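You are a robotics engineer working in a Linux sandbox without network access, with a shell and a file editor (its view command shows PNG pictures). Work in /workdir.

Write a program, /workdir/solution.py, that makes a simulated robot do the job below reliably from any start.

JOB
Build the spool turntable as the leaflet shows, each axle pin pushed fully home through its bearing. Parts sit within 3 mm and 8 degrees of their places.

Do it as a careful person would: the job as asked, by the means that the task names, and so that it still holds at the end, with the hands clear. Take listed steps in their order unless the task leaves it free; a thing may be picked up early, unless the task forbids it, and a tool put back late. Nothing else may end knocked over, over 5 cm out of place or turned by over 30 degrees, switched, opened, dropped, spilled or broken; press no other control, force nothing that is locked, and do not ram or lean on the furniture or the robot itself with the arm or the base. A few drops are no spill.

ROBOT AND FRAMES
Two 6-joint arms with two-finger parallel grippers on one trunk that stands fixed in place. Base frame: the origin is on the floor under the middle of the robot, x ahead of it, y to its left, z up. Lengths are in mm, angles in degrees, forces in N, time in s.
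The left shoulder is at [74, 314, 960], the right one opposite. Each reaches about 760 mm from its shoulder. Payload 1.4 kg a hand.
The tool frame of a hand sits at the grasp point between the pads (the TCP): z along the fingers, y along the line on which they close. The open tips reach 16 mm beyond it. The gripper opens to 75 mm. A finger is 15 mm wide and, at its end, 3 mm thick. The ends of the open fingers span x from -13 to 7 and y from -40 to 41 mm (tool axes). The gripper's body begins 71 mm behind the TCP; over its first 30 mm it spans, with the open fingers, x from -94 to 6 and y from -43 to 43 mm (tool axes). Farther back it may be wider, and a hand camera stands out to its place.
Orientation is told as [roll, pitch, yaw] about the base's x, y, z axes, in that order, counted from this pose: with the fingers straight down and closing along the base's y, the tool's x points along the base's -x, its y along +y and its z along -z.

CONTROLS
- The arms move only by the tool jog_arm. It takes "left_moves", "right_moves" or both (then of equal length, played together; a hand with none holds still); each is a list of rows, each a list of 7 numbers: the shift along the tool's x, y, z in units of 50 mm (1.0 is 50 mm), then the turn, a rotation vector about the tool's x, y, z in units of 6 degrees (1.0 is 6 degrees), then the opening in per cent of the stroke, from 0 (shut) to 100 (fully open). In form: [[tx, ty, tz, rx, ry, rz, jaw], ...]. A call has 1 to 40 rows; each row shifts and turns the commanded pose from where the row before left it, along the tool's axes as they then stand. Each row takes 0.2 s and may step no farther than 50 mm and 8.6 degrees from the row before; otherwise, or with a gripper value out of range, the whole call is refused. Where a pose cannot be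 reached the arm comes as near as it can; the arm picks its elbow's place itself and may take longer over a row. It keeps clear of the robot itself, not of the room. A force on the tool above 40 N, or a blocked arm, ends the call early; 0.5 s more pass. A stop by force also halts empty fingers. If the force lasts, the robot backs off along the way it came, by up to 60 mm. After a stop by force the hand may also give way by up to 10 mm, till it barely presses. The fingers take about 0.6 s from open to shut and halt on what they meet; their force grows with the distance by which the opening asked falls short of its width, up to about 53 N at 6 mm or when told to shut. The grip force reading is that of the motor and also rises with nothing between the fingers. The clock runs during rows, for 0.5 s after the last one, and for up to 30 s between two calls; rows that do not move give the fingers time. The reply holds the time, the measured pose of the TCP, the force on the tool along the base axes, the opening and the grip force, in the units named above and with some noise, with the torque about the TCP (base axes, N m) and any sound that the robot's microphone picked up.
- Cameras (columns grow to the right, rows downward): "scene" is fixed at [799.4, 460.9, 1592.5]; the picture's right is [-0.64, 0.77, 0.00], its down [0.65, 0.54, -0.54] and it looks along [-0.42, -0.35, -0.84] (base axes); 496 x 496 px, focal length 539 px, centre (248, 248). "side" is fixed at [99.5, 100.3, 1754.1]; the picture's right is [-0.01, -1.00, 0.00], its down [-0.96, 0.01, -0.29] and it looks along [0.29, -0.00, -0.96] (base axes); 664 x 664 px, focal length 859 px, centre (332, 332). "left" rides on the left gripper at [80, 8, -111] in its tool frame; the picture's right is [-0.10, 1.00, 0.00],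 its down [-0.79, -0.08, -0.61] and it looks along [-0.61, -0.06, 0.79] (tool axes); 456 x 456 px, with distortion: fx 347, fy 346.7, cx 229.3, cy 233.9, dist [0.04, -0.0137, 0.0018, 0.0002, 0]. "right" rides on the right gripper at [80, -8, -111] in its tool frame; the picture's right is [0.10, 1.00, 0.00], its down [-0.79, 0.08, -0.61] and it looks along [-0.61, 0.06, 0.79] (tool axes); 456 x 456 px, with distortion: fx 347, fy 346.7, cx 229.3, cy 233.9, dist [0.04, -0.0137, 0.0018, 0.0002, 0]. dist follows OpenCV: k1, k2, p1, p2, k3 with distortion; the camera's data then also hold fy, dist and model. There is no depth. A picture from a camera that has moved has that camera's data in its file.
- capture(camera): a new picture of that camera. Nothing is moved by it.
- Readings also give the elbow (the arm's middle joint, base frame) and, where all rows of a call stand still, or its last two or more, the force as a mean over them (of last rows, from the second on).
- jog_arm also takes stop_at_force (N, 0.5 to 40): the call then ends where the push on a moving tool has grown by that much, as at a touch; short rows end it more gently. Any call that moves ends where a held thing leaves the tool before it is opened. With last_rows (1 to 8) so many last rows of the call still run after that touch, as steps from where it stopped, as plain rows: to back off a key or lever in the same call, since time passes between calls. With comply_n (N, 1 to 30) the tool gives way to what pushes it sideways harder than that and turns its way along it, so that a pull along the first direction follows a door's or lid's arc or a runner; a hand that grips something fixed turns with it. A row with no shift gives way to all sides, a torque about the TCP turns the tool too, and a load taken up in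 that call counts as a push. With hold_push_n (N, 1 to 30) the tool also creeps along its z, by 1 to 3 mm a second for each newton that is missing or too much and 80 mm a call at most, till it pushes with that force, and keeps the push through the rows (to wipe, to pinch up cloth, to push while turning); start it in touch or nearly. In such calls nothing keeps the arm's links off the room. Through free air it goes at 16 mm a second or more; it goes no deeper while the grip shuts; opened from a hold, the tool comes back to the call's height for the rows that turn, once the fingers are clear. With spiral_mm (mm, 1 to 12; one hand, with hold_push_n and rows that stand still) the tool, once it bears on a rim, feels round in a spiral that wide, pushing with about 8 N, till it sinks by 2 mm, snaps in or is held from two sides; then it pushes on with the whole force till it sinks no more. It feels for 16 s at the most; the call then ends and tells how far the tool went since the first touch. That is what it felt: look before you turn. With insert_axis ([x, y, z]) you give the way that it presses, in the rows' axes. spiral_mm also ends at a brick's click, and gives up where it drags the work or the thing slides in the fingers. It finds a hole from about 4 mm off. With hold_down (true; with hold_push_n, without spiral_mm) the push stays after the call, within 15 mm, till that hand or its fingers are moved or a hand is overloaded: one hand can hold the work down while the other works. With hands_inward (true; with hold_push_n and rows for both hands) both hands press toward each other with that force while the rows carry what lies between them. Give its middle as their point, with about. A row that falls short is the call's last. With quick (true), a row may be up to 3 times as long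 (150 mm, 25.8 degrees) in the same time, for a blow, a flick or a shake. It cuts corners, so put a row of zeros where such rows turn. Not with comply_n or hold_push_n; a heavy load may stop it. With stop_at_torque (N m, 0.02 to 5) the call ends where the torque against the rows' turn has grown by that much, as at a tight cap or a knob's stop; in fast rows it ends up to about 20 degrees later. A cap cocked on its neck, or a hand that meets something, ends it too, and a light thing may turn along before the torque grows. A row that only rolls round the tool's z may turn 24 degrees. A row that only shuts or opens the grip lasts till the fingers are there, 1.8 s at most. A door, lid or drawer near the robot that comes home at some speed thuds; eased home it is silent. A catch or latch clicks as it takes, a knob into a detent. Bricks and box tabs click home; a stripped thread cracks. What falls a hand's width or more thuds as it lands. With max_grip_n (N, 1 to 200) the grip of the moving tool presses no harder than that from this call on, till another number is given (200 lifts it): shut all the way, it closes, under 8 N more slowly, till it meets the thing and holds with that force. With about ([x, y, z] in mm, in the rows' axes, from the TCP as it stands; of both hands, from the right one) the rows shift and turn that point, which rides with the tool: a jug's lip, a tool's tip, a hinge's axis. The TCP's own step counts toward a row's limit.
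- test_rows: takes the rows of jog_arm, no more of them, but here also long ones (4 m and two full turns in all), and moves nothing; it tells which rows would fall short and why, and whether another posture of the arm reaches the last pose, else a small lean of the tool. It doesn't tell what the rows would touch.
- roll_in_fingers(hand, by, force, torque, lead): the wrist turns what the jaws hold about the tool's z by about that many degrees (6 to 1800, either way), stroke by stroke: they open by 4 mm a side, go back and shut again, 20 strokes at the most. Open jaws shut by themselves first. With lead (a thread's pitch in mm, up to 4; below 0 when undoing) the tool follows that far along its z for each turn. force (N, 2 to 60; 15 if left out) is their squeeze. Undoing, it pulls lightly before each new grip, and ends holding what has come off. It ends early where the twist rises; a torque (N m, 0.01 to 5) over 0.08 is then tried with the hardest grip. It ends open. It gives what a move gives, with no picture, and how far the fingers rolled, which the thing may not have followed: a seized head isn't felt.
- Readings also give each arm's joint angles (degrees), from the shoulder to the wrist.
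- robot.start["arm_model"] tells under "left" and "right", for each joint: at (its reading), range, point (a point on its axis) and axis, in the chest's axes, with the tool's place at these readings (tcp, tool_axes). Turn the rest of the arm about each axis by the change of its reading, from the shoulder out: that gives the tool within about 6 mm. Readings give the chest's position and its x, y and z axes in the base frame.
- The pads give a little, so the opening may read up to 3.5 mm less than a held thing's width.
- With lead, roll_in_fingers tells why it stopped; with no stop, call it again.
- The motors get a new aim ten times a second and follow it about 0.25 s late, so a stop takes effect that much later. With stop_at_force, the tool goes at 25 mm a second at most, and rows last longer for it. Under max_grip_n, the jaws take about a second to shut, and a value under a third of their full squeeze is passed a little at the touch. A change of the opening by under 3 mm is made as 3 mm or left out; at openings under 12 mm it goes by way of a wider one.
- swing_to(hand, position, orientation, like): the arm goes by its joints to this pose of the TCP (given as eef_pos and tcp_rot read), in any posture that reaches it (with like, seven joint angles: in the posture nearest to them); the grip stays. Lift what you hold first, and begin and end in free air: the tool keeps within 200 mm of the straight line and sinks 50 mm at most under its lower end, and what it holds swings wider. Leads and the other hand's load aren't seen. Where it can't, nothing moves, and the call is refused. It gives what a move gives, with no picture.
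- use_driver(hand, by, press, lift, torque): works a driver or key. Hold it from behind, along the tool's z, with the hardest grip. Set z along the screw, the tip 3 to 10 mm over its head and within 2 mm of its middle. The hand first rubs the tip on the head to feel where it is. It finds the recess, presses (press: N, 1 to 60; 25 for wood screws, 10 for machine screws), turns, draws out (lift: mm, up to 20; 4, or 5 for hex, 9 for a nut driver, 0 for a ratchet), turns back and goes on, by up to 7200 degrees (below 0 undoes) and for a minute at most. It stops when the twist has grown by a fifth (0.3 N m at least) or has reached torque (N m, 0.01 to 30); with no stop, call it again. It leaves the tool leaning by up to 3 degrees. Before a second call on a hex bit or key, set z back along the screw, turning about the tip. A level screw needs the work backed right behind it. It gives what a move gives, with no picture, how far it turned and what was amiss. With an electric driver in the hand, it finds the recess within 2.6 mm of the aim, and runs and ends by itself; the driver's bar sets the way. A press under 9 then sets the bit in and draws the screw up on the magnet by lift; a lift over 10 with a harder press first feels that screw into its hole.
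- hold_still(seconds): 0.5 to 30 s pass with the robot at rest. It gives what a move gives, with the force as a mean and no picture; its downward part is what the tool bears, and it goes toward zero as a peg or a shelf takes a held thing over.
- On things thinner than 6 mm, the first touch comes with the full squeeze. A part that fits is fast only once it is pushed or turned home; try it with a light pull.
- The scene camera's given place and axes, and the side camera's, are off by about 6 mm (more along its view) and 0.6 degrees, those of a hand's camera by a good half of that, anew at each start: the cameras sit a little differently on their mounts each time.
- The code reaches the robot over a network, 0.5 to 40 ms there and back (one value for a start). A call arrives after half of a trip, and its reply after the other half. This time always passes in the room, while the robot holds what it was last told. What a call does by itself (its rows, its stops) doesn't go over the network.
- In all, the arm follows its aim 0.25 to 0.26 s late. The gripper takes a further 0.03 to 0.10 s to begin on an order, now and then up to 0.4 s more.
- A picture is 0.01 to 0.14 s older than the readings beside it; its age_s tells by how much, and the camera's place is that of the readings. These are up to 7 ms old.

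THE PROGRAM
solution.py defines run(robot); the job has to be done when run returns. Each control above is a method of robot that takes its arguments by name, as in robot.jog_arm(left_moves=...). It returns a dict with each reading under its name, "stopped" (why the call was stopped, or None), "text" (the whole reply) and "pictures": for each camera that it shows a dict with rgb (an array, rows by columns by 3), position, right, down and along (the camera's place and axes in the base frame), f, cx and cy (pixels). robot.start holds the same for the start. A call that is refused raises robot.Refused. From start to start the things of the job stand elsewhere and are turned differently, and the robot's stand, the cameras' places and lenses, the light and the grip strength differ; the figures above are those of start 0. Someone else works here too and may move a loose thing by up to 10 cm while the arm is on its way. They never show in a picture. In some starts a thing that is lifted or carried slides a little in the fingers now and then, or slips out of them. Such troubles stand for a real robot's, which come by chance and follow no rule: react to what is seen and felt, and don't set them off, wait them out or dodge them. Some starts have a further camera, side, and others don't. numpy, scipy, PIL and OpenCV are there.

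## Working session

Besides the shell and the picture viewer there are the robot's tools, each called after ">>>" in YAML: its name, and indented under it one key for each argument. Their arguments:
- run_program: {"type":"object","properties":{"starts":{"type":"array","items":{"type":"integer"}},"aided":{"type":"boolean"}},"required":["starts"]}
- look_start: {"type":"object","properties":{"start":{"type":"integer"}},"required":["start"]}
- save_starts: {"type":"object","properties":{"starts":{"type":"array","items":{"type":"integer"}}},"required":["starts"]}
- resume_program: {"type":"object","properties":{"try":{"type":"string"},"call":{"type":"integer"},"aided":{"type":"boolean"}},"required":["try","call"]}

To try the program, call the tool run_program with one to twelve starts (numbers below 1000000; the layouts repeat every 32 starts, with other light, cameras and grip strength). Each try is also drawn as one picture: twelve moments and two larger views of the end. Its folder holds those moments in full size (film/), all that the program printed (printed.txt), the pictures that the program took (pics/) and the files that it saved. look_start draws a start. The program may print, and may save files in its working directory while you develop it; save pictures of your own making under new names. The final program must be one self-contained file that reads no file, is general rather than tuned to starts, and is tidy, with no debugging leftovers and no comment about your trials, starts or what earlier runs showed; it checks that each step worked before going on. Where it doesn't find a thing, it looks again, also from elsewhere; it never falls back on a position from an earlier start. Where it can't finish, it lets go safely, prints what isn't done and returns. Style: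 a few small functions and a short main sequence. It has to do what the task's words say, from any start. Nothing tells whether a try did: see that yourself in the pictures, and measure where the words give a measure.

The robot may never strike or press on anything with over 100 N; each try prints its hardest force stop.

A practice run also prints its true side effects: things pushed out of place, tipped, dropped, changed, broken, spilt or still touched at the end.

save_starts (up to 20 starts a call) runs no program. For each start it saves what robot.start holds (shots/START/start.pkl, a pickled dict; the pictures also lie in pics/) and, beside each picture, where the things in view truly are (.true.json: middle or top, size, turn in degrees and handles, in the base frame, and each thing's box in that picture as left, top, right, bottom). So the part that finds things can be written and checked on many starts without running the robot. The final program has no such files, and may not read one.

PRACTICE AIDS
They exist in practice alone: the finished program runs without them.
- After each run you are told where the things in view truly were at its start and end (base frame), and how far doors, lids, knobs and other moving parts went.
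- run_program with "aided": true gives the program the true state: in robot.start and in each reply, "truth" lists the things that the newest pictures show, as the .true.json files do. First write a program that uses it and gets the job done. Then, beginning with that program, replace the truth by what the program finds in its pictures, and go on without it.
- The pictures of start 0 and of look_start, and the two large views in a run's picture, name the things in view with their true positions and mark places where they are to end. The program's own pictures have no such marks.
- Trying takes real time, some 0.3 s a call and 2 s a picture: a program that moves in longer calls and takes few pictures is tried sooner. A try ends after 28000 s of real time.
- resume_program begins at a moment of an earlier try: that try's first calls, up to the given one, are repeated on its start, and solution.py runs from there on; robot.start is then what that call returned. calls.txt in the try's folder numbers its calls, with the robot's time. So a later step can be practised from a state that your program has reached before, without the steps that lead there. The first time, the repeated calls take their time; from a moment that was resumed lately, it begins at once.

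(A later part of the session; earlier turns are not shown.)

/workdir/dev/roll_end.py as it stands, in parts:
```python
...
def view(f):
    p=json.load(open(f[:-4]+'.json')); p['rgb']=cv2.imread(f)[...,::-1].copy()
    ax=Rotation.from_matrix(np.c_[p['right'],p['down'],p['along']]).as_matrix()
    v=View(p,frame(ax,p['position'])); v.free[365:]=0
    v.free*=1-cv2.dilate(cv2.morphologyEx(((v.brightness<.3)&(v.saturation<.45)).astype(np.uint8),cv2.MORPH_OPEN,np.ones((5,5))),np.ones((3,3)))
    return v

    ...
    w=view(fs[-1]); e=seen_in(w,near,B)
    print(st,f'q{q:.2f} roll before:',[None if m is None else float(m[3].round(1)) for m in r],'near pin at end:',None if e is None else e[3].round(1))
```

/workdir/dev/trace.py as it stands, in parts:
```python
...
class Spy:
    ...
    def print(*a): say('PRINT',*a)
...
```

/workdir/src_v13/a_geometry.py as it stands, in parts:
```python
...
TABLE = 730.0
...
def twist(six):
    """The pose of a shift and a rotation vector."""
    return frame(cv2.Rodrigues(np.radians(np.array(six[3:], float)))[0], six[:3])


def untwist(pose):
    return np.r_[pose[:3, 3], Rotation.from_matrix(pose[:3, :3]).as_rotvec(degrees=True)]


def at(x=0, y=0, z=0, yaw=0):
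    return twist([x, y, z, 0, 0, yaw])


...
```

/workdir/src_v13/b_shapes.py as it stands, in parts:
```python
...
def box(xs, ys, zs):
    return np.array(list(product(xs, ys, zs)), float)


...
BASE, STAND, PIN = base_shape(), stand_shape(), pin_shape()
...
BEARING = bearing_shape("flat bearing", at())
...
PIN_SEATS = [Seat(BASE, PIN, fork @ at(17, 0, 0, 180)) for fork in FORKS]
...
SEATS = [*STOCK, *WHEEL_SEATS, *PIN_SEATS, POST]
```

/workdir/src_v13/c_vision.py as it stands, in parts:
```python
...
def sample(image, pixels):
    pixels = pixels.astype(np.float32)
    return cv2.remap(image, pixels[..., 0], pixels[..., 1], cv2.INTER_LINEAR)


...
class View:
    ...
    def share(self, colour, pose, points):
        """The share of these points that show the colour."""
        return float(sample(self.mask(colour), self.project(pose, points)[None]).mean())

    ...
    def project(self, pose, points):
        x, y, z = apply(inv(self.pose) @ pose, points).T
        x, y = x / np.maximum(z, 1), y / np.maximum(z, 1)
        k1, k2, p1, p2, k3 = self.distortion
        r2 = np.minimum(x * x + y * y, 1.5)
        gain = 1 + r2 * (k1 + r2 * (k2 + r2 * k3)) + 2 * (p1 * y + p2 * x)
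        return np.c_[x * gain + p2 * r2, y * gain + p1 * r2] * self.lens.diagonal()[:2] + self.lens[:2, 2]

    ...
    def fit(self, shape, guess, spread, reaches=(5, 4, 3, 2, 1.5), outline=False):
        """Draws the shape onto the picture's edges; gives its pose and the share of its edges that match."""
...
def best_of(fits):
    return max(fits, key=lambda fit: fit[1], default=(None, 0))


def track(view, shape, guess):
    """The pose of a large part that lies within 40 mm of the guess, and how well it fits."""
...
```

View /tmp/m.png

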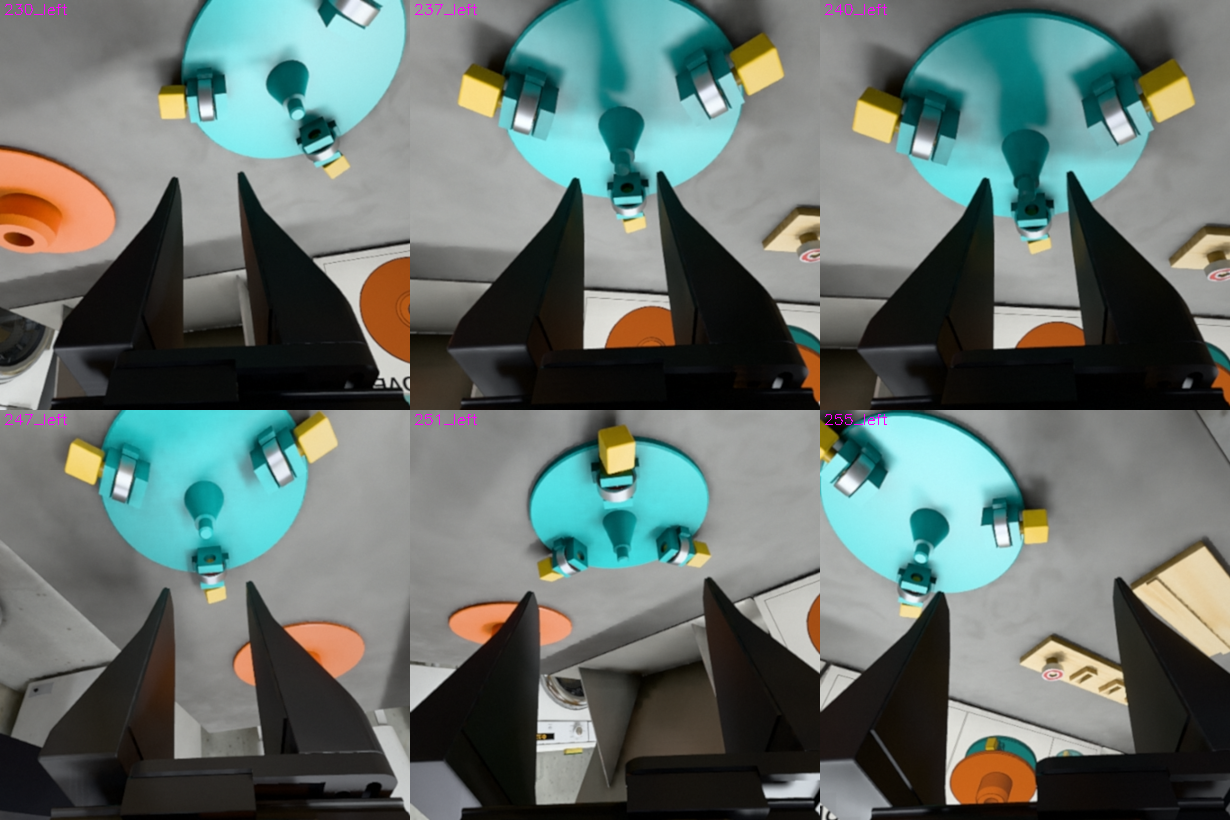

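```bash
cd /workdir && cat > /tmp/t.py <<'E'
s=open('dev/roll_end.py').read(); exec(s[:s.index('TRUE=')])
for s in SEATS: s.filled=s.holder is BASE and s.part is not BEARING
for n in (229,230,254,255,270,271):
    f=f'runs/048_start4210/pics/{n}_left.png'
    v=view(f); v.free[:]=1; v.free[190:]=0 if n<250 else 1; v.free[365:]=0
    B,q=best_of(track(v,BASE,at(425,22,TABLE+z,t)) for t in range(0,120,10) for z in (0,))
    out=[]
    for seat in PIN_SEATS:
        home=B@seat.pose
        starts=[twist([-gap,0,0,roll,0,0]) for gap in range(0,18,2) for roll in (-22,0,22)]
        pose,quality=best_of(v.fit(seat.shape,home@st,(2,.5,.5,10,1,1),(3,2,1.5)) for st in starts)
        px=v.project(pose,box(*[(-3,0,3)]*3))
        out.append(f"px{px.mean(0).round()} q{quality:.2f} y{v.share('yellow',pose,box(*[(-3,0,3)]*3)):.2f} hue{np.percentile(sample(v.hue,px[None]),[10,90]).round()} {untwist(inv(home)@pose)[[0,3]]}")
    print(n,f'q{q:.2f}',*out,sep='\n   ')
E
python3 /tmp/t.py; grep -h "seen_in pin" runs/04[3-7]*/trace.txt | grep -o "q[0-9.]*$" | tr -d q | sort -n | awk '{a[NR]=$1} END{print NR,a[1],a[int(NR*.005)],a[int(NR*.02)],a[int(NR*.1)],a[int(NR*.5)]}'; grep -c "seen_in pin None" runs/04[3-7]*/trace.txt | grep -v :0
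```

```text
229
   q0.70
   px[368. 181.] q0.51 y0.58 hue[ 44. 183.] [-2.6 24.7]
   px[430. -47.] q0.02 y0.00 hue[0. 0.] [ 0. -0.]
   px[192. 115.] q0.46 y1.00 hue[44. 45.] [ -2.  -19.8]
230
   q0.70
   px[368. 181.] q0.54 y0.57 hue[ 44. 183.] [-2.5 24.9]
   px[430. -47.] q0.02 y0.00 hue[0. 0.] [  0. -22.]
   px[192. 115.] q0.44 y1.00 hue[44. 45.] [ -2.  -19.8]
254
   q0.72
   px[100. 216.] q0.79 y0.34 hue[ 44. 193.] [-1.6  7.4]
   px[239. 129.] q0.81 y1.00 hue[45. 50.] [ -2.4 -13.1]
   px[-3. 38.] q0.65 y0.41 hue[ 0. 51.] [ 0.  17.1]
255
   q0.71
   px[100. 216.] q0.80 y0.33 hue[ 44. 195.] [-1.3  7.7]
   px[239. 129.] q0.81 y1.00 hue[46. 50.] [ -2.4 -13.3]
   px[-2. 38.] q0.67 y0.41 hue[ 0. 50.] [-0.  17.3]
270
   q0.72
   px[364. 171.] q0.78 y0.38 hue[ 45. 190.] [-1.3 13.7]
   px[436. -70.] q0.00 y0.00 hue[0. 0.] [ -0. -22.]
   px[181. 106.] q0.75 y1.00 hue[46. 50.] [-3.2 12.6]
271
   q0.73
   px[364. 171.] q0.79 y0.42 hue[ 45. 189.] [-1.6 15.3]
   px[436. -70.] q0.00 y0.00 hue[0. 0.] [  0. -22.]
   px[181. 106.] q0.74 y1.00 hue[46. 50.] [-3.2 12.7]
735 0.22 0.22 0.53 0.73 0.82
runs/043_start4115/trace.txt:6
runs/044_start4151/trace.txt:6
```

>>> run_program:
  starts: [4213,4214,4215,4216,4217,4218,4219,4220,4221,4222]

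```text
start 4213: the program ran to its end; ended at 1464 s after 673 calls; force stops 0; side effects: none; picture: runs/049_start4213/film.png
truly, at the start (base frame, mm): teal turntable base middle [538.0, 36.0, 748.0], turned -158.0 degrees; skate bearing middle [666.0, 208.0, 750.0], turned -146.0 degrees; yellow axle pin middle [456.0, 279.0, 745.0], turned -64.0 degrees; skate bearing middle [666.0, 162.0, 750.0], turned -146.0 degrees; yellow axle pin middle [476.0, 237.0, 745.0], turned -64.0 degrees; skate bearing middle [666.0, 116.0, 750.0], turned -147.0 degrees; yellow axle pin middle [496.0, 196.0, 745.0], turned -64.0 degrees; skate bearing middle [666.0, 72.0, 751.0], turned -90.0 degrees; orange spool platter middle [529.0, -253.0, 746.0], turned -23.0 degrees; pin board middle [476.0, 237.0, 736.0], turned -64.0 degrees; bearing stand middle [666.0, 140.0, 741.0], turned -90.0 degrees
truly, at the end (base frame, mm): teal turntable base middle [515.0, -20.0, 748.0], turned 53.0 degrees; skate bearing middle [479.0, 8.0, 746.0], turned 51.0 degrees; yellow axle pin middle [508.0, -73.0, 747.0], turned -8.0 degrees; skate bearing middle [509.0, -65.0, 746.0], turned -7.0 degrees; yellow axle pin middle [472.0, 12.0, 747.0], turned -126.0 degrees; skate bearing middle [557.0, -2.0, 746.0], turned -67.0 degrees; yellow axle pin middle [564.0, 1.0, 747.0], turned 114.0 degrees; skate bearing middle [515.0, -20.0, 761.0], turned -107.0 degrees; orange spool platter middle [515.0, -20.0, 774.0], turned 2.0 degrees; pin board middle [476.0, 237.0, 736.0], turned -64.0 degrees; red scrap tray middle [610.0, 570.0, 741.0], turned -90.0 degrees
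Trying again: the flat bearing does not go down into its seat.

start 4214: the program ran to its end; ended at 853 s after 374 calls; force stops 0; side effects: none; picture: runs/049_start4214/film.png
truly, at the start (base frame, mm): teal turntable base middle [493.0, -44.0, 748.0], turned -33.0 degrees; skate bearing middle [617.0, 287.0, 750.0], turned -141.0 degrees; yellow axle pin middle [474.0, 185.0, 745.0], turned -94.0 degrees; skate bearing middle [621.0, 241.0, 750.0], turned -141.0 degrees; yellow axle pin middle [471.0, 140.0, 745.0], turned -94.0 degrees; skate bearing middle [625.0, 195.0, 750.0], turned -142.0 degrees; yellow axle pin middle [468.0, 94.0, 745.0], turned -94.0 degrees; skate bearing middle [629.0, 151.0, 751.0], turned -85.0 degrees; orange spool platter middle [528.0, -281.0, 746.0], turned -23.0 degrees; pin board middle [470.0, 140.0, 736.0], turned -94.0 degrees; knurled collar middle [450.0, 700.0, 736.0], turned -90.0 degrees; red scrap tray middle [560.0, 520.0, 741.0], turned -90.0 degrees; blue silicone sock middle [520.0, 650.0, 744.0], turned -90.0 degrees
truly, at the end (base frame, mm): teal turntable base middle [455.0, -45.0, 748.0], turned 168.0 degrees; skate bearing middle [421.0, -15.0, 746.0], turned 48.0 degrees; yellow axle pin middle [444.0, -97.0, 747.0], turned -14.0 degrees; skate bearing middle [446.0, -90.0, 746.0], turned -12.0 degrees; yellow axle pin middle [416.0, -10.0, 747.0], turned -133.0 degrees; skate bearing middle [499.0, -31.0, 746.0], turned -72.0 degrees; yellow axle pin middle [506.0, -29.0, 747.0], turned 108.0 degrees; skate bearing middle [455.0, -45.0, 761.0], turned -111.0 degrees; orange spool platter middle [455.0, -45.0, 774.0], turned 9.0 degrees; pin board middle [470.0,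 140.0, 736.0], turned -94.0 degrees; red scrap tray middle [560.0, 520.0, 741.0], turned -90.0 degrees; blue silicone sock middle [520.0, 650.0, 744.0], turned -90.0 degrees

start 4215: the program ran to its end; ended at 898 s after 413 calls; force stops 0; side effects: none; picture: runs/049_start4215/film.png
truly, at the start (base frame, mm): teal turntable base middle [401.0, 114.0, 748.0], turned 158.0 degrees; skate bearing middle [438.0, 407.0, 750.0], turned -124.0 degrees; yellow axle pin middle [327.0, 367.0, 745.0], turned -109.0 degrees; skate bearing middle [455.0, 365.0, 750.0], turned -124.0 degrees; yellow axle pin middle [312.0, 324.0, 745.0], turned -109.0 degrees; skate bearing middle [472.0, 322.0, 750.0], turned -125.0 degrees; yellow axle pin middle [297.0, 280.0, 745.0], turned -109.0 degrees; skate bearing middle [489.0, 281.0, 751.0], turned -68.0 degrees; orange spool platter middle [392.0, -134.0, 746.0], turned -65.0 degrees; pin board middle [311.0, 324.0, 736.0], turned -109.0 degrees; bearing stand middle [463.0, 344.0, 741.0], turned -68.0 degrees; turntable leaflet middle [679.0, 335.0, 863.0], turned -90.0 degrees
truly, at the end (base frame, mm): teal turntable base middle [396.0, 91.0, 748.0], turned 54.0 degrees; skate bearing middle [391.0, 46.0, 746.0], turned 173.0 degrees; yellow axle pin middle [390.0, 38.0, 747.0], turned -5.0 degrees; skate bearing middle [359.0, 118.0, 746.0], turned 54.0 degrees; yellow axle pin middle [354.0, 122.0, 747.0], turned -127.0 degrees; skate bearing middle [438.0, 109.0, 746.0], turned 114.0 degrees; yellow axle pin middle [445.0, 112.0, 747.0], turned 114.0 degrees; skate bearing middle [396.0, 91.0, 761.0], turned -99.0 degrees; orange spool platter middle [396.0, 91.0, 774.0], turned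 -43.0 degrees; pin board middle [311.0, 324.0, 736.0], turned -109.0 degrees; bearing stand middle [463.0, 345.0, 741.0], turned -68.0 degrees; red scrap tray middle [460.0, 670.0, 741.0], turned -90.0 degrees; turntable leaflet middle [679.0, 335.0, 863.0], turned -90.0 degrees

start 4216: the program ran to its end; ended at 859 s after 392 calls; force stops 0; side effects: none; picture: runs/049_start4216/film.png
truly, at the start (base frame, mm): teal turntable base middle [418.0, 76.0, 748.0], turned -103.0 degrees; skate bearing middle [556.0, 368.0, 750.0], turned -155.0 degrees; yellow axle pin middle [443.0, 311.0, 745.0], turned -108.0 degrees; skate bearing middle [549.0, 322.0, 750.0], turned -156.0 degrees; yellow axle pin middle [428.0, 267.0, 745.0], turned -108.0 degrees; skate bearing middle [541.0, 277.0, 750.0], turned -156.0 degrees; yellow axle pin middle [414.0, 223.0, 745.0], turned -108.0 degrees; skate bearing middle [534.0, 234.0, 751.0], turned -99.0 degrees; orange spool platter middle [453.0, -127.0, 746.0], turned -75.0 degrees; pin board middle [428.0, 267.0, 736.0], turned -108.0 degrees; bearing stand middle [545.0, 301.0, 741.0], turned -99.0 degrees; red scrap tray middle [510.0, 620.0, 741.0], turned -90.0 degrees; turntable leaflet middle [729.0, 285.0, 863.0], turned -90.0 degrees
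truly, at the end (base frame, mm): teal turntable base middle [420.0, 66.0, 748.0], turned 176.0 degrees; skate bearing middle [382.0, 91.0, 746.0], turned 56.0 degrees; yellow axle pin middle [416.0, 12.0, 747.0], turned -5.0 degrees; skate bearing middle [417.0, 20.0, 746.0], turned 176.0 degrees; yellow axle pin middle [376.0, 95.0, 747.0], turned -122.0 degrees; skate bearing middle [461.0, 86.0, 746.0], turned 116.0 degrees; yellow axle pin middle [468.0, 90.0, 747.0], turned 116.0 degrees; skate bearing middle [420.0, 66.0, 761.0], turned -125.0 degrees; orange spool platter middle [420.0, 66.0, 774.0], turned -54.0 degrees; pin board middle [428.0, 267.0, 736.0], turned -108.0 degrees; bearing stand middle [545.0, 301.0, 741.0], turned -100.0 degrees; red scrap tray middle [510.0, 620.0, 741.0], turned -90.0 degrees

start 4217: the program ran to its end; ended at 800 s after 355 calls; force stops 0; side effects: none; picture: runs/049_start4217/film.png
truly, at the start (base frame, mm): teal turntable base middle [501.0, 47.0, 748.0], turned 54.0 degrees; skate bearing middle [573.0, 322.0, 750.0], turned -154.0 degrees; yellow axle pin middle [421.0, 287.0, 745.0], turned -66.0 degrees; skate bearing middle [566.0, 276.0, 750.0], turned -154.0 degrees; yellow axle pin middle [440.0, 245.0, 745.0], turned -66.0 degrees; skate bearing middle [560.0, 231.0, 750.0], turned -155.0 degrees; yellow axle pin middle [458.0, 203.0, 745.0], turned -66.0 degrees; skate bearing middle [554.0, 187.0, 751.0], turned -98.0 degrees; orange spool platter middle [494.0, -252.0, 746.0], turned 43.0 degrees; pin board middle [439.0, 245.0, 736.0], turned -66.0 degrees; bearing stand middle [563.0, 254.0, 741.0], turned -98.0 degrees; turntable leaflet middle [729.0, 235.0,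 863.0], turned -90.0 degrees; red scrap tray middle [510.0, 570.0, 741.0], turned -90.0 degrees; winder leaflet middle [731.0, -190.0, 863.0], turned 90.0 degrees
truly, at the end (base frame, mm): teal turntable base middle [438.0, 46.0, 748.0], turned 174.0 degrees; skate bearing middle [400.0, 73.0, 746.0], turned 54.0 degrees; yellow axle pin middle [486.0, 67.0, 747.0], turned 115.0 degrees; skate bearing middle [479.0, 64.0, 746.0], turned -66.0 degrees; yellow axle pin middle [395.0, 76.0, 747.0], turned -125.0 degrees; skate bearing middle [433.0, 0.0, 746.0], turned -6.0 degrees; yellow axle pin middle [433.0, -7.0, 747.0], turned -7.0 degrees; skate bearing middle [438.0, 45.0, 761.0], turned -118.0 degrees; orange spool platter middle [437.0, 45.0, 774.0], turned 80.0 degrees; pin board middle [439.0, 245.0, 736.0], turned -66.0 degrees; red scrap tray middle [510.0, 570.0, 741.0], turned -90.0 degrees; bearing stand middle [562.0, 255.0, 741.0], turned -98.0 degrees

start 4218: the program ran to its end; ended at 955 s after 432 calls; force stops 0; side effects: none; picture: runs/049_start4218/film.png
truly, at the start (base frame, mm): teal turntable base middle [533.0, 36.0, 748.0], turned -61.0 degrees; skate bearing middle [588.0, 336.0, 750.0], turned -136.0 degrees; yellow axle pin middle [453.0, 343.0, 745.0], turned -76.0 degrees; skate bearing middle [596.0, 290.0, 750.0], turned -137.0 degrees; yellow axle pin middle [464.0, 299.0, 745.0], turned -76.0 degrees; skate bearing middle [603.0, 245.0, 750.0], turned -138.0 degrees; yellow axle pin middle [476.0, 254.0, 745.0], turned -76.0 degrees; skate bearing middle [610.0, 202.0, 751.0], turned -81.0 degrees; orange spool platter middle [572.0, -215.0, 746.0], turned -58.0 degrees; pin board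 middle [464.0, 299.0, 736.0], turned -76.0 degrees; bearing stand middle [599.0, 269.0, 741.0], turned -81.0 degrees
truly, at the end (base frame, mm): teal turntable base middle [500.0, 31.0, 748.0], turned 59.0 degrees; skate bearing middle [461.0, 54.0, 746.0], turned -121.0 degrees; yellow axle pin middle [547.0, 56.0, 747.0], turned 119.0 degrees; skate bearing middle [540.0, 53.0, 746.0], turned -61.0 degrees; yellow axle pin middle [455.0, 58.0, 747.0], turned -122.0 degrees; skate bearing middle [499.0, -16.0, 746.0], turned 179.0 degrees; yellow axle pin middle [499.0, -23.0, 747.0], turned -2.0 degrees; skate bearing middle [500.0, 31.0, 761.0], turned -101.0 degrees; orange spool platter middle [500.0, 31.0, 774.0], turned -28.0 degrees; pin board middle [464.0, 299.0, 736.0], turned -76.0 degrees; bearing stand middle [597.0, 269.0, 741.0], turned -81.0 degrees
Trying again: the left hand did not get into line with the base.

start 4219: the program ran to its end; ended at 1029 s after 461 calls; force stops 0; side effects: none; picture: runs/049_start4219/film.png
truly, at the start (base frame, mm): teal turntable base middle [447.0, -74.0, 748.0], turned -106.0 degrees; skate bearing middle [590.0, 264.0, 750.0], turned -150.0 degrees; yellow axle pin middle [453.0, 210.0, 745.0], turned -76.0 degrees; skate bearing middle [586.0, 218.0, 750.0], turned -151.0 degrees; yellow axle pin middle [464.0, 165.0, 745.0], turned -76.0 degrees; skate bearing middle [582.0, 172.0, 750.0], turned -152.0 degrees; yellow axle pin middle [475.0, 121.0, 745.0], turned -76.0 degrees; skate bearing middle [578.0, 129.0, 751.0], turned -95.0 degrees; orange spool platter middle [541.0, -279.0, 746.0], turned 70.0 degrees; pin board middle [464.0, 165.0, 736.0], turned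 -76.0 degrees; knurled collar middle [450.0, 700.0, 736.0], turned -90.0 degrees; red scrap tray middle [560.0, 520.0, 741.0], turned -90.0 degrees
truly, at the end (base frame, mm): teal turntable base middle [449.0, -16.0, 748.0], turned 171.0 degrees; skate bearing middle [442.0, -61.0, 746.0], turned 171.0 degrees; yellow axle pin middle [440.0, -69.0, 747.0], turned -9.0 degrees; skate bearing middle [414.0, 13.0, 746.0], turned 50.0 degrees; yellow axle pin middle [408.0, 17.0, 747.0], turned -128.0 degrees; skate bearing middle [492.0, 0.0, 746.0], turned -69.0 degrees; yellow axle pin middle [499.0, 3.0, 747.0], turned 113.0 degrees; skate bearing middle [449.0, -16.0, 761.0], turned -122.0 degrees; orange spool platter middle [449.0, -16.0, 774.0], turned 104.0 degrees; pin board middle [464.0, 165.0, 736.0], turned -76.0 degrees; red scrap tray middle [560.0, 520.0, 741.0], turned -90.0 degrees; bearing stand middle [584.0, 196.0, 741.0], turned -95.0 degrees
Trying again: stopped in row 22 (left hand): the held thing left the tool; the commanded pose is now the measured one.
Trying again: stopped in row 6 (left hand): the held thing left the tool; the commanded pose is now the measured one.
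Trying again: the upright bearing has dropped into a seat of the bearing stand.

start 4220: the program ran to its end; ended at 1060 s after 472 calls; force stops 0; side effects: none; picture: runs/049_start4220/film.png
truly, at the start (base frame, mm): teal turntable base middle [532.0, -97.0, 748.0], turned -51.0 degrees; skate bearing middle [620.0, 184.0, 750.0], turned -179.0 degrees; yellow axle pin middle [462.0, 159.0, 745.0], turned -88.0 degrees; skate bearing middle [595.0, 146.0, 750.0], turned 180.0 degrees; yellow axle pin middle [463.0, 113.0, 745.0], turned -88.0 degrees; skate bearing middle [569.0, 108.0, 750.0], turned 179.0 degrees; yellow axle pin middle [464.0, 67.0, 745.0], turned -88.0 degrees; skate bearing middle [545.0, 71.0, 751.0], turned -124.0 degrees; orange spool platter middle [476.0, -342.0, 746.0], turned -34.0 degrees; pin board middle [462.0, 113.0, 736.0], turned -88.0 degrees; bearing stand middle [582.0, 128.0, 741.0], turned -124.0 degrees
truly, at the end (base frame, mm): teal turntable base middle [460.0, -59.0, 748.0], turned 166.0 degrees; skate bearing middle [427.0, -27.0, 746.0], turned 46.0 degrees; yellow axle pin middle [447.0, -111.0, 747.0], turned -14.0 degrees; skate bearing middle [449.0, -103.0, 746.0], turned -14.0 degrees; yellow axle pin middle [422.0, -22.0, 747.0], turned -134.0 degrees; skate bearing middle [504.0, -46.0, 747.0], turned -74.0 degrees; yellow axle pin middle [511.0, -44.0, 747.0], turned 104.0 degrees; skate bearing middle [459.0, -59.0, 761.0], turned -143.0 degrees; orange spool platter middle [459.0, -59.0, 774.0], turned 1.0 degrees; red scrap tray middle [560.0, 470.0, 741.0], turned -90.0 degrees; pin board middle [462.0, 112.0, 736.0], turned -88.0 degrees; knurled collar middle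 [450.0, 650.0, 736.0], turned -90.0 degrees; blue silicone sock middle [520.0, 600.0, 744.0], turned -90.0 degrees
Trying again: the left hand did not get into line with the base.

start 4221: the program ran to its end; ended at 987 s after 452 calls; force stops 0; side effects: none; picture: runs/049_start4221/film.png
truly, at the start (base frame, mm): teal turntable base middle [503.0, 59.0, 748.0], turned -11.0 degrees; skate bearing middle [509.0, 369.0, 750.0], turned -130.0 degrees; yellow axle pin middle [420.0, 279.0, 745.0], turned -112.0 degrees; skate bearing middle [521.0, 325.0, 750.0], turned -131.0 degrees; yellow axle pin middle [403.0, 237.0, 745.0], turned -112.0 degrees; skate bearing middle [534.0, 281.0, 750.0], turned -131.0 degrees; yellow axle pin middle [386.0, 194.0, 745.0], turned -112.0 degrees; skate bearing middle [546.0, 238.0, 751.0], turned -74.0 degrees; orange spool platter middle [422.0, -161.0, 746.0], turned -30.0 degrees; pin board middle [402.0, 237.0, 736.0], turned -112.0 degrees; bearing stand middle [527.0, 304.0, 741.0], turned -74.0 degrees
truly, at the end (base frame, mm): teal turntable base middle [440.0, 40.0, 748.0], turned 175.0 degrees; skate bearing middle [436.0, -6.0, 746.0], turned -4.0 degrees; yellow axle pin middle [436.0, -13.0, 747.0], turned -5.0 degrees; skate bearing middle [403.0, 66.0, 746.0], turned -125.0 degrees; yellow axle pin middle [397.0, 71.0, 747.0], turned -126.0 degrees; skate bearing middle [482.0, 59.0, 747.0], turned -65.0 degrees; yellow axle pin middle [488.0, 62.0, 747.0], turned 116.0 degrees; skate bearing middle [440.0, 40.0, 761.0], turned -104.0 degrees; orange spool platter middle [440.0, 40.0, 774.0], turned -14.0 degrees; pin board middle [402.0, 237.0, 736.0], turned -112.0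 degrees; bearing stand middle [526.0, 303.0, 741.0], turned -75.0 degrees; red scrap tray middle [510.0, 620.0, 741.0], turned -90.0 degrees

start 4222: the program ran to its end; ended at 844 s after 376 calls; force stops 0; side effects: none; picture: runs/049_start4222/film.png
truly, at the start (base frame, mm): teal turntable base middle [497.0, 52.0, 748.0], turned 167.0 degrees; skate bearing middle [494.0, 354.0, 750.0], turned -129.0 degrees; yellow axle pin middle [364.0, 241.0, 745.0], turned -101.0 degrees; skate bearing middle [508.0, 310.0, 750.0], turned -129.0 degrees; yellow axle pin middle [355.0, 195.0, 745.0], turned -101.0 degrees; skate bearing middle [522.0, 266.0, 750.0], turned -130.0 degrees; yellow axle pin middle [347.0, 150.0, 745.0], turned -101.0 degrees; skate bearing middle [535.0, 224.0, 751.0], turned -73.0 degrees; orange spool platter middle [515.0, -203.0, 746.0], turned 105.0 degrees; pin board middle [355.0, 196.0, 736.0], turned -101.0 degrees; bearing stand middle [515.0, 289.0, 741.0], turned -73.0 degrees; turntable leaflet middle [729.0, 285.0, 863.0], turned -90.0 degrees; winder leaflet middle [731.0, -140.0, 863.0], turned 90.0 degrees
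truly, at the end (base frame, mm): teal turntable base middle [431.0, 35.0, 748.0], turned -64.0 degrees; skate bearing middle [393.0, 60.0, 746.0], turned -124.0 degrees; yellow axle pin middle [479.0, 58.0, 747.0], turned 116.0 degrees; skate bearing middle [473.0, 55.0, 746.0], turned 116.0 degrees; yellow axle pin middle [387.0, 65.0, 747.0], turned -124.0 degrees; skate bearing middle [428.0, -11.0, 747.0], turned 172.0 degrees; yellow axle pin middle [427.0, -18.0, 747.0], turned -4.0 degrees; skate bearing middle [431.0, 35.0, 761.0], turned -99.0 degrees; orange spool platter middle [431.0, 35.0, 774.0], turned 134.0 degrees; pin board middle [355.0, 196.0, 736.0], turned -101.0 degrees; bearing stand middle [514.0, 290.0, 741.0], turned -73.0 degrees; red scrap tray middle [510.0, 620.0, 741.0], turned -90.0 degrees
```

>>> run_program:
  starts: [4223,4224,4225,4226,4227,4228,4229,4230,4231,4232]

```text
start 4223: the program ran to its end; ended at 915 s after 414 calls; force stops 0; side effects: none; picture: runs/050_start4223/film.png
truly, at the start (base frame, mm): teal turntable base middle [444.0, -24.0, 748.0], turned 31.0 degrees; skate bearing middle [569.0, 278.0, 750.0], turned -144.0 degrees; yellow axle pin middle [401.0, 208.0, 745.0], turned -60.0 degrees; skate bearing middle [570.0, 232.0, 750.0], turned -145.0 degrees; yellow axle pin middle [424.0, 169.0, 745.0], turned -60.0 degrees; skate bearing middle [572.0, 186.0, 750.0], turned -145.0 degrees; yellow axle pin middle [447.0, 129.0, 745.0], turned -60.0 degrees; skate bearing middle [573.0, 142.0, 751.0], turned -88.0 degrees; orange spool platter middle [477.0, -243.0, 746.0], turned -126.0 degrees; red scrap tray middle [510.0, 520.0, 741.0], turned -90.0 degrees; knurled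 collar middle [400.0, 700.0, 736.0], turned -90.0 degrees; blue silicone sock middle [470.0, 650.0, 744.0], turned -90.0 degrees; pin board middle [424.0, 168.0, 736.0], turned -60.0 degrees; orange cooling duct middle [560.0, 660.0, 748.0], turned -90.0 degrees
truly, at the end (base frame, mm): teal turntable base middle [402.0, -15.0, 748.0], turned -76.0 degrees; skate bearing middle [371.0, 18.0, 746.0], turned 43.0 degrees; yellow axle pin middle [387.0, -66.0, 747.0], turned -16.0 degrees; skate bearing middle [389.0, -58.0, 746.0], turned -16.0 degrees; yellow axle pin middle [366.0, 24.0, 747.0], turned -136.0 degrees; skate bearing middle [447.0, -4.0, 747.0], turned 104.0 degrees; yellow axle pin middle [454.0, -2.0, 747.0], turned 103.0 degrees; skate bearing middle [402.0, -15.0, 761.0], turned -114.0 degrees; orange spool platter middle [402.0, -15.0, 774.0], turned -94.0 degrees; pin board middle [424.0, 168.0, 736.0], turned -60.0 degrees; red scrap tray middle [510.0, 520.0, 741.0], turned -90.0 degrees; blue silicone sock middle [470.0, 650.0, 744.0], turned -90.0 degrees; bearing stand middle [570.0, 211.0, 741.0], turned -89.0 degrees; orange cooling duct middle [560.0, 660.0, 748.0], turned -90.0 degrees

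start 4224: the program ran to its end; ended at 924 s after 421 calls; force stops 0; side effects: none; picture: runs/050_start4224/film.png
truly, at the start (base frame, mm): teal turntable base middle [433.0, 41.0, 748.0], turned 139.0 degrees; skate bearing middle [495.0, 321.0, 750.0], turned -142.0 degrees; yellow axle pin middle [364.0, 288.0, 745.0], turned -74.0 degrees; skate bearing middle [498.0, 275.0, 750.0], turned -143.0 degrees; yellow axle pin middle [377.0, 243.0, 745.0], turned -74.0 degrees; skate bearing middle [501.0, 229.0, 750.0], turned -143.0 degrees; yellow axle pin middle [389.0, 199.0, 745.0], turned -74.0 degrees; skate bearing middle [503.0, 186.0, 751.0], turned -87.0 degrees; orange spool platter middle [535.0, -220.0, 746.0], turned 80.0 degrees; pin board middle [376.0, 243.0, 736.0], turned -74.0 degrees; bearing stand middle [499.0, 253.0, 741.0], turned -87.0 degrees; turntable leaflet middle [729.0, 235.0, 863.0], turned -90.0 degrees
truly, at the end (base frame, mm): teal turntable base middle [430.0, 42.0, 748.0], turned 55.0 degrees; skate bearing middle [392.0, 68.0, 746.0], turned -125.0 degrees; skate bearing middle [425.0, -4.0, 746.0], turned -5.0 degrees; yellow axle pin middle [386.0, 72.0, 747.0], turned -126.0 degrees; skate bearing middle [471.0, 61.0, 746.0], turned -65.0 degrees; yellow axle pin middle [478.0, 64.0, 747.0], turned 115.0 degrees; skate bearing middle [429.0, 42.0, 761.0], turned -110.0 degrees; orange spool platter middle [429.0, 42.0, 774.0], turned 112.0 degrees; pin board middle [376.0, 243.0, 736.0], turned -74.0 degrees; bearing stand middle [498.0, 254.0, 741.0], turned -87.0 degrees; red scrap tray middle [510.0, 570.0, 741.0], turned -90.0 degrees

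start 4225: the program ran to its end; ended at 885 s after 403 calls; force stops 0; side effects: none; picture: runs/050_start4225/film.png
truly, at the start (base frame, mm): teal turntable base middle [486.0, -54.0, 748.0], turned -96.0 degrees; skate bearing middle [573.0, 239.0, 750.0], turned -155.0 degrees; yellow axle pin middle [443.0, 211.0, 745.0], turned -107.0 degrees; skate bearing middle [566.0, 194.0, 750.0], turned -155.0 degrees; yellow axle pin middle [429.0, 167.0, 745.0], turned -107.0 degrees; skate bearing middle [560.0, 149.0, 750.0], turned -156.0 degrees; yellow axle pin middle [416.0, 123.0, 745.0], turned -107.0 degrees; skate bearing middle [553.0, 105.0, 751.0], turned -99.0 degrees; orange spool platter middle [464.0, -256.0, 746.0], turned -81.0 degrees; pin board middle [429.0, 167.0, 736.0], turned -107.0 degrees; bearing stand middle [563.0, 172.0, 741.0], turned -99.0 degrees; turntable leaflet middle [729.0, 185.0, 863.0], turned -90.0 degrees; red scrap tray middle [510.0, 520.0, 741.0], turned -90.0 degrees
truly, at the end (base frame, mm): teal turntable base middle [426.0, -13.0, 748.0], turned 51.0 degrees; skate bearing middle [390.0, 16.0, 746.0], turned -129.0 degrees; yellow axle pin middle [475.0, 6.0, 747.0], turned 111.0 degrees; skate bearing middle [468.0, 3.0, 747.0], turned 111.0 degrees; yellow axle pin middle [384.0, 20.0, 747.0], turned -129.0 degrees; skate bearing middle [419.0, -58.0, 746.0], turned 171.0 degrees; yellow axle pin middle [418.0, -66.0, 747.0], turned -9.0 degrees; skate bearing middle [425.0, -13.0, 761.0], turned -117.0 degrees; orange spool platter middle [425.0, -13.0, 774.0], turned -50.0 degrees; pin board middle [429.0, 167.0, 736.0], turned -107.0 degrees; red scrap tray middle [510.0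, 520.0, 741.0], turned -90.0 degrees; blue silicone sock middle [470.0, 650.0, 744.0], turned -90.0 degrees; knurled collar middle [400.0, 700.0, 736.0], turned -90.0 degrees; bearing stand middle [562.0, 173.0, 741.0], turned -99.0 degrees
Trying again: the right hand did not get into line with the base.

start 4226: the program ran to its end; ended at 865 s after 399 calls; force stops 0; side effects: none; picture: runs/050_start4226/film.png
truly, at the start (base frame, mm): teal turntable base middle [448.0, 42.0, 748.0], turned 71.0 degrees; skate bearing middle [532.0, 321.0, 750.0], turned -150.0 degrees; yellow axle pin middle [390.0, 284.0, 745.0], turned -57.0 degrees; skate bearing middle [528.0, 275.0, 750.0], turned -150.0 degrees; yellow axle pin middle [415.0, 246.0, 745.0], turned -57.0 degrees; skate bearing middle [525.0, 229.0, 750.0], turned -151.0 degrees; yellow axle pin middle [440.0, 208.0, 745.0], turned -57.0 degrees; skate bearing middle [522.0, 185.0, 751.0], turned -94.0 degrees; orange spool platter middle [486.0, -182.0, 746.0], turned 137.0 degrees; pin board middle [414.0, 246.0, 736.0], turned -57.0 degrees; bearing stand middle [527.0, 253.0, 741.0], turned -94.0 degrees
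truly, at the end (base frame, mm): teal turntable base middle [448.0, 46.0, 748.0], turned 176.0 degrees; skate bearing middle [489.0, 66.0, 746.0], turned 116.0 degrees; yellow axle pin middle [496.0, 69.0, 747.0], turned 117.0 degrees; skate bearing middle [410.0, 71.0, 746.0], turned -124.0 degrees; yellow axle pin middle [404.0, 75.0, 747.0], turned -124.0 degrees; skate bearing middle [445.0, 0.0, 746.0], turned 176.0 degrees; yellow axle pin middle [444.0, -7.0, 747.0], turned -4.0 degrees; skate bearing middle [448.0, 46.0, 761.0], turned -113.0 degrees; orange spool platter middle [448.0, 46.0, 774.0], turned 164.0 degrees; pin board middle [414.0, 246.0, 736.0], turned -57.0 degrees; bearing stand middle [526.0, 253.0, 741.0], turned -94.0 degrees; red scrap tray middle [510.0, 620.0, 741.0], turned -90.0 degrees
Trying again: stopped in row 18 (left hand): the held thing left the tool; the commanded pose is now the measured one.

start 4227: the program ran to its end; ended at 165 s after 72 calls; force stops 0; side effects: none; picture: runs/050_start4227/film.png
truly, at the start (base frame, mm): teal turntable base middle [378.0, 39.0, 748.0], turned 131.0 degrees; skate bearing middle [512.0, 267.0, 750.0], turned -131.0 degrees; yellow axle pin middle [383.0, 294.0, 745.0], turned -72.0 degrees; skate bearing middle [524.0, 222.0, 750.0], turned -131.0 degrees; yellow axle pin middle [398.0, 250.0, 745.0], turned -72.0 degrees; skate bearing middle [536.0, 178.0, 750.0], turned -132.0 degrees; yellow axle pin middle [412.0, 207.0, 745.0], turned -72.0 degrees; skate bearing middle [547.0, 135.0, 751.0], turned -75.0 degrees; orange spool platter middle [486.0, -201.0, 746.0], turned 19.0 degrees; pin board middle [397.0, 250.0, 736.0], turned -72.0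 degrees; bearing stand middle [530.0, 201.0, 741.0], turned -75.0 degrees; turntable leaflet middle [729.0, 235.0, 863.0], turned -90.0 degrees; red scrap tray middle [510.0, 570.0, 741.0], turned -90.0 degrees
truly, at the end (base frame, mm): teal turntable base middle [436.0, 40.0, 748.0], turned 176.0 degrees; skate bearing middle [512.0, 267.0, 750.0], turned -165.0 degrees; yellow axle pin middle [383.0, 294.0, 745.0], turned -72.0 degrees; skate bearing middle [427.0, -25.0, 741.0], turned 167.0 degrees; yellow axle pin middle [398.0, 250.0, 745.0], turned -72.0 degrees; skate bearing middle [398.0, 65.0, 746.0], turned -123.0 degrees; yellow axle pin middle [412.0, 207.0, 745.0], turned -72.0 degrees; skate bearing middle [547.0, 135.0, 751.0], turned -75.0 degrees; orange spool platter middle [486.0, -201.0, 746.0], turned 19.0 degrees; bearing stand middle [530.0, 201.0, 741.0], turned -75.0 degrees; pin board middle [397.0, 250.0, 736.0], turned -72.0 degrees; winder leaflet middle [731.0, -190.0, 863.0], turned 90.0 degrees; turntable leaflet middle [729.0, 235.0, 863.0], turned -90.0 degrees
Trying again: the left hand cannot reach [442.  -3. 793.].
Trying again: the left hand cannot reach [437.  -1. 830.].
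Trying again: the left hand cannot reach [437.  -1. 830.].
Trying again: the left hand cannot reach [437.  -1. 830.].
Trying again: the left hand cannot reach [437.  -1. 830.].
Trying again: the left hand cannot reach [437.  -1. 830.].
Trying again: the left hand cannot reach [437.  -1. 830.].
Trying again: the left hand cannot reach [437.  -1. 830.].
Trying again: the left hand cannot reach [437.  -1. 830.].
Trying again: the left hand cannot reach [437.  -1. 830.].
Trying again: the left hand cannot reach [437.  -1. 830.].
Trying again: the left hand cannot reach [437.  -0. 830.].
Trying again: the left hand cannot reach [437.  -0. 830.].
Trying again: the left hand cannot reach [437.  -0. 830.].
Not done: the upright bearings, the axle pins, the flat bearing, the platter

start 4228: the program ran to its end; ended at 932 s after 426 calls; force stops 0; side effects: none; picture: runs/050_start4228/film.png
truly, at the start (base frame, mm): teal turntable base middle [488.0, -52.0, 748.0], turned 88.0 degrees; skate bearing middle [613.0, 248.0, 750.0], turned -149.0 degrees; yellow axle pin middle [521.0, 260.0, 745.0], turned -110.0 degrees; skate bearing middle [610.0, 202.0, 750.0], turned -150.0 degrees; yellow axle pin middle [505.0, 217.0, 745.0], turned -110.0 degrees; skate bearing middle [607.0, 156.0, 750.0], turned -150.0 degrees; yellow axle pin middle [489.0, 173.0, 745.0], turned -110.0 degrees; skate bearing middle [605.0, 112.0, 751.0], turned -93.0 degrees; orange spool platter middle [495.0, -223.0, 746.0], turned 99.0 degrees; knurled collar middle [450.0, 700.0, 736.0], turned -90.0 degrees; blue silicone sock middle [520.0, 650.0, 744.0], turned -90.0 degrees; red scrap tray middle [560.0, 520.0, 741.0], turned -90.0 degrees; orange cooling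 duct middle [610.0, 660.0, 748.0], turned -90.0 degrees; pin board middle [505.0, 217.0, 736.0], turned -110.0 degrees
truly, at the end (base frame, mm): teal turntable base middle [447.0, 39.0, 748.0], turned -63.0 degrees; skate bearing middle [408.0, 64.0, 747.0], turned 49.0 degrees; yellow axle pin middle [444.0, -14.0, 747.0], turned -3.0 degrees; skate bearing middle [444.0, -7.0, 746.0], turned -1.0 degrees; yellow axle pin middle [402.0, 68.0, 747.0], turned -124.0 degrees; skate bearing middle [488.0, 60.0, 747.0], turned -73.0 degrees; yellow axle pin middle [494.0, 63.0, 747.0], turned 115.0 degrees; skate bearing middle [447.0, 39.0, 761.0], turned -109.0 degrees; orange spool platter middle [446.0, 39.0, 774.0], turned 129.0 degrees; pin board middle [505.0, 217.0, 736.0], turned -110.0 degrees; red scrap tray middle [560.0, 520.0, 741.0], turned -90.0 degrees; blue silicone sock middle [520.0, 650.0, 744.0], turned -90.0 degrees; knurled collar middle [450.0, 700.0, 736.0], turned -90.0 degrees; bearing stand middle [607.0, 180.0, 741.0], turned -94.0 degrees

start 4229: the program ran to its end; ended at 851 s after 379 calls; force stops 0; side effects: none; picture: runs/050_start4229/film.png
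truly, at the start (base frame, mm): teal turntable base middle [492.0, -71.0, 748.0], turned 126.0 degrees; skate bearing middle [637.0, 228.0, 750.0], turned -147.0 degrees; yellow axle pin middle [458.0, 224.0, 745.0], turned -108.0 degrees; skate bearing middle [635.0, 183.0, 750.0], turned -148.0 degrees; yellow axle pin middle [444.0, 181.0, 745.0], turned -108.0 degrees; skate bearing middle [634.0, 137.0, 750.0], turned -148.0 degrees; yellow axle pin middle [429.0, 137.0, 745.0], turned -108.0 degrees; skate bearing middle [633.0, 93.0, 751.0], turned -92.0 degrees; orange spool platter middle [508.0, -286.0, 746.0], turned -157.0 degrees; pin board middle [443.0, 181.0, 736.0], turned -108.0 degrees; bearing stand middle [635.0, 161.0, 741.0], turned -92.0 degrees
truly, at the end (base frame, mm): teal turntable base middle [454.0, -1.0, 748.0], turned 53.0 degrees; skate bearing middle [448.0, -46.0, 746.0], turned -7.0 degrees; yellow axle pin middle [447.0, -54.0, 747.0], turned -6.0 degrees; skate bearing middle [417.0, 26.0, 746.0], turned -127.0 degrees; yellow axle pin middle [411.0, 31.0, 747.0], turned -127.0 degrees; skate bearing middle [496.0, 17.0, 746.0], turned -67.0 degrees; yellow axle pin middle [502.0, 19.0, 747.0], turned 112.0 degrees; skate bearing middle [453.0, -1.0, 761.0], turned -113.0 degrees; orange spool platter middle [453.0, -2.0, 774.0], turned -134.0 degrees; pin board middle [443.0, 181.0, 736.0], turned -108.0 degrees; red scrap tray middle [560.0, 520.0, 741.0], turned -90.0 degrees

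start 4230: the program ran to its end; ended at 898 s after 406 calls; force stops 0; side effects: none; picture: runs/050_start4230/film.png
truly, at the start (base frame, mm): teal turntable base middle [518.0, -22.0, 748.0], turned 18.0 degrees; skate bearing middle [544.0, 309.0, 750.0], turned -151.0 degrees; yellow axle pin middle [357.0, 177.0, 745.0], turned -73.0 degrees; skate bearing middle [540.0, 263.0, 750.0], turned -151.0 degrees; yellow axle pin middle [370.0, 133.0, 745.0], turned -73.0 degrees; skate bearing middle [536.0, 217.0, 750.0], turned -152.0 degrees; yellow axle pin middle [383.0, 89.0, 745.0], turned -73.0 degrees; skate bearing middle [532.0, 173.0, 751.0], turned -95.0 degrees; orange spool platter middle [472.0, -254.0, 746.0], turned -52.0 degrees; red scrap tray middle [510.0, 570.0, 741.0], turned -90.0 degrees; blue silicone sock middle [470.0, 700.0, 744.0], turned -90.0 degrees; knurled collar middle [400.0, 750.0, 736.0], turned -90.0 degrees; pin board middle [370.0, 133.0, 736.0], turned -73.0 degrees; winder leaflet middle [731.0, -190.0, 863.0], turned 90.0 degrees; bearing stand middle [538.0, 241.0, 741.0], turned -95.0 degrees
truly, at the end (base frame, mm): teal turntable base middle [401.0, -44.0, 748.0], turned -75.0 degrees; skate bearing middle [369.0, -12.0, 746.0], turned -134.0 degrees; yellow axle pin middle [388.0, -95.0, 747.0], turned -14.0 degrees; skate bearing middle [390.0, -88.0, 747.0], turned 165.0 degrees; yellow axle pin middle [364.0, -7.0, 747.0], turned -136.0 degrees; skate bearing middle [446.0, -32.0, 746.0], turned 107.0 degrees; yellow axle pin middle [452.0, -30.0, 747.0], turned 106.0 degrees; skate bearing middle [401.0, -44.0, 761.0], turned -127.0 degrees; orange spool platter middle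 [401.0, -44.0, 774.0], turned -23.0 degrees; pin board middle [370.0, 133.0, 736.0], turned -73.0 degrees; bearing stand middle [538.0, 241.0, 741.0], turned -96.0 degrees; red scrap tray middle [510.0, 570.0, 741.0], turned -90.0 degrees

start 4231: the program ran to its end; ended at 789 s after 358 calls; force stops 0; side effects: none; picture: runs/050_start4231/film.png
truly, at the start (base frame, mm): teal turntable base middle [381.0, 85.0, 748.0], turned 161.0 degrees; skate bearing middle [486.0, 365.0, 750.0], turned -136.0 degrees; yellow axle pin middle [359.0, 293.0, 745.0], turned -60.0 degrees; skate bearing middle [494.0, 320.0, 750.0], turned -137.0 degrees; yellow axle pin middle [382.0, 253.0, 745.0], turned -60.0 degrees; skate bearing middle [501.0, 275.0, 750.0], turned -137.0 degrees; yellow axle pin middle [405.0, 213.0, 745.0], turned -60.0 degrees; skate bearing middle [509.0, 231.0, 751.0], turned -80.0 degrees; orange spool platter middle [473.0, -134.0, 746.0], turned 61.0 degrees; pin board middle [381.0, 253.0, 736.0], turned -60.0 degrees; bearing stand middle [497.0, 298.0, 741.0], turned -80.0 degrees; turntable leaflet middle [729.0, 285.0, 863.0], turned -90.0 degrees; red scrap tray middle [510.0, 620.0, 741.0], turned -90.0 degrees
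truly, at the end (base frame, mm): teal turntable base middle [430.0, 48.0, 748.0], turned -61.0 degrees; skate bearing middle [391.0, 72.0, 746.0], turned -121.0 degrees; yellow axle pin middle [476.0, 74.0, 747.0], turned 119.0 degrees; yellow axle pin middle [384.0, 76.0, 747.0], turned -122.0 degrees; skate bearing middle [429.0, 2.0, 746.0], turned 178.0 degrees; yellow axle pin middle [429.0, -4.0, 747.0], turned -2.0 degrees; skate bearing middle [430.0, 48.0, 761.0], turned -107.0 degrees; orange spool platter middle [429.0, 49.0, 774.0], turned 83.0 degrees; pin board middle [381.0, 253.0, 736.0], turned -60.0 degrees; bearing stand middle [497.0, 299.0, 741.0], turned -81.0 degrees; red scrap tray middle [510.0, 620.0, 741.0], turned -90.0 degrees

start 4232: the program ran to its end; ended at 834 s after 382 calls; force stops 0; side effects: none; picture: runs/050_start4232/film.png
truly, at the start (base frame, mm): teal turntable base middle [510.0, 8.0, 748.0], turned 166.0 degrees; skate bearing middle [567.0, 315.0, 750.0], turned -156.0 degrees; yellow axle pin middle [416.0, 319.0, 745.0], turned -64.0 degrees; skate bearing middle [559.0, 269.0, 750.0], turned -156.0 degrees; yellow axle pin middle [436.0, 278.0, 745.0], turned -64.0 degrees; skate bearing middle [551.0, 224.0, 750.0], turned -157.0 degrees; yellow axle pin middle [457.0, 236.0, 745.0], turned -64.0 degrees; skate bearing middle [543.0, 181.0, 751.0], turned -100.0 degrees; orange spool platter middle [520.0, -257.0, 746.0], turned 163.0 degrees; pin board middle [436.0, 278.0, 736.0], turned -64.0 degrees; bearing stand middle [555.0, 248.0, 741.0], turned -100.0 degrees
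truly, at the end (base frame, mm): teal turntable base middle [428.0, 24.0, 748.0], turned 51.0 degrees; skate bearing middle [420.0, -21.0, 746.0], turned -9.0 degrees; yellow axle pin middle [419.0, -28.0, 747.0], turned -9.0 degrees; skate bearing middle [392.0, 53.0, 746.0], turned -129.0 degrees; yellow axle pin middle [387.0, 58.0, 747.0], turned -129.0 degrees; skate bearing middle [470.0, 41.0, 746.0], turned -70.0 degrees; yellow axle pin middle [477.0, 43.0, 747.0], turned 111.0 degrees; skate bearing middle [427.0, 24.0, 761.0], turned -123.0 degrees; orange spool platter middle [427.0, 25.0, 774.0], turned -162.0 degrees; pin board middle [436.0, 278.0, 736.0], turned -64.0 degrees; bearing stand middle [553.0, 248.0, 741.0], turned -100.0 degrees; red scrap tray middle [510.0, 570.0, 741.0], turned -90.0 degrees
```

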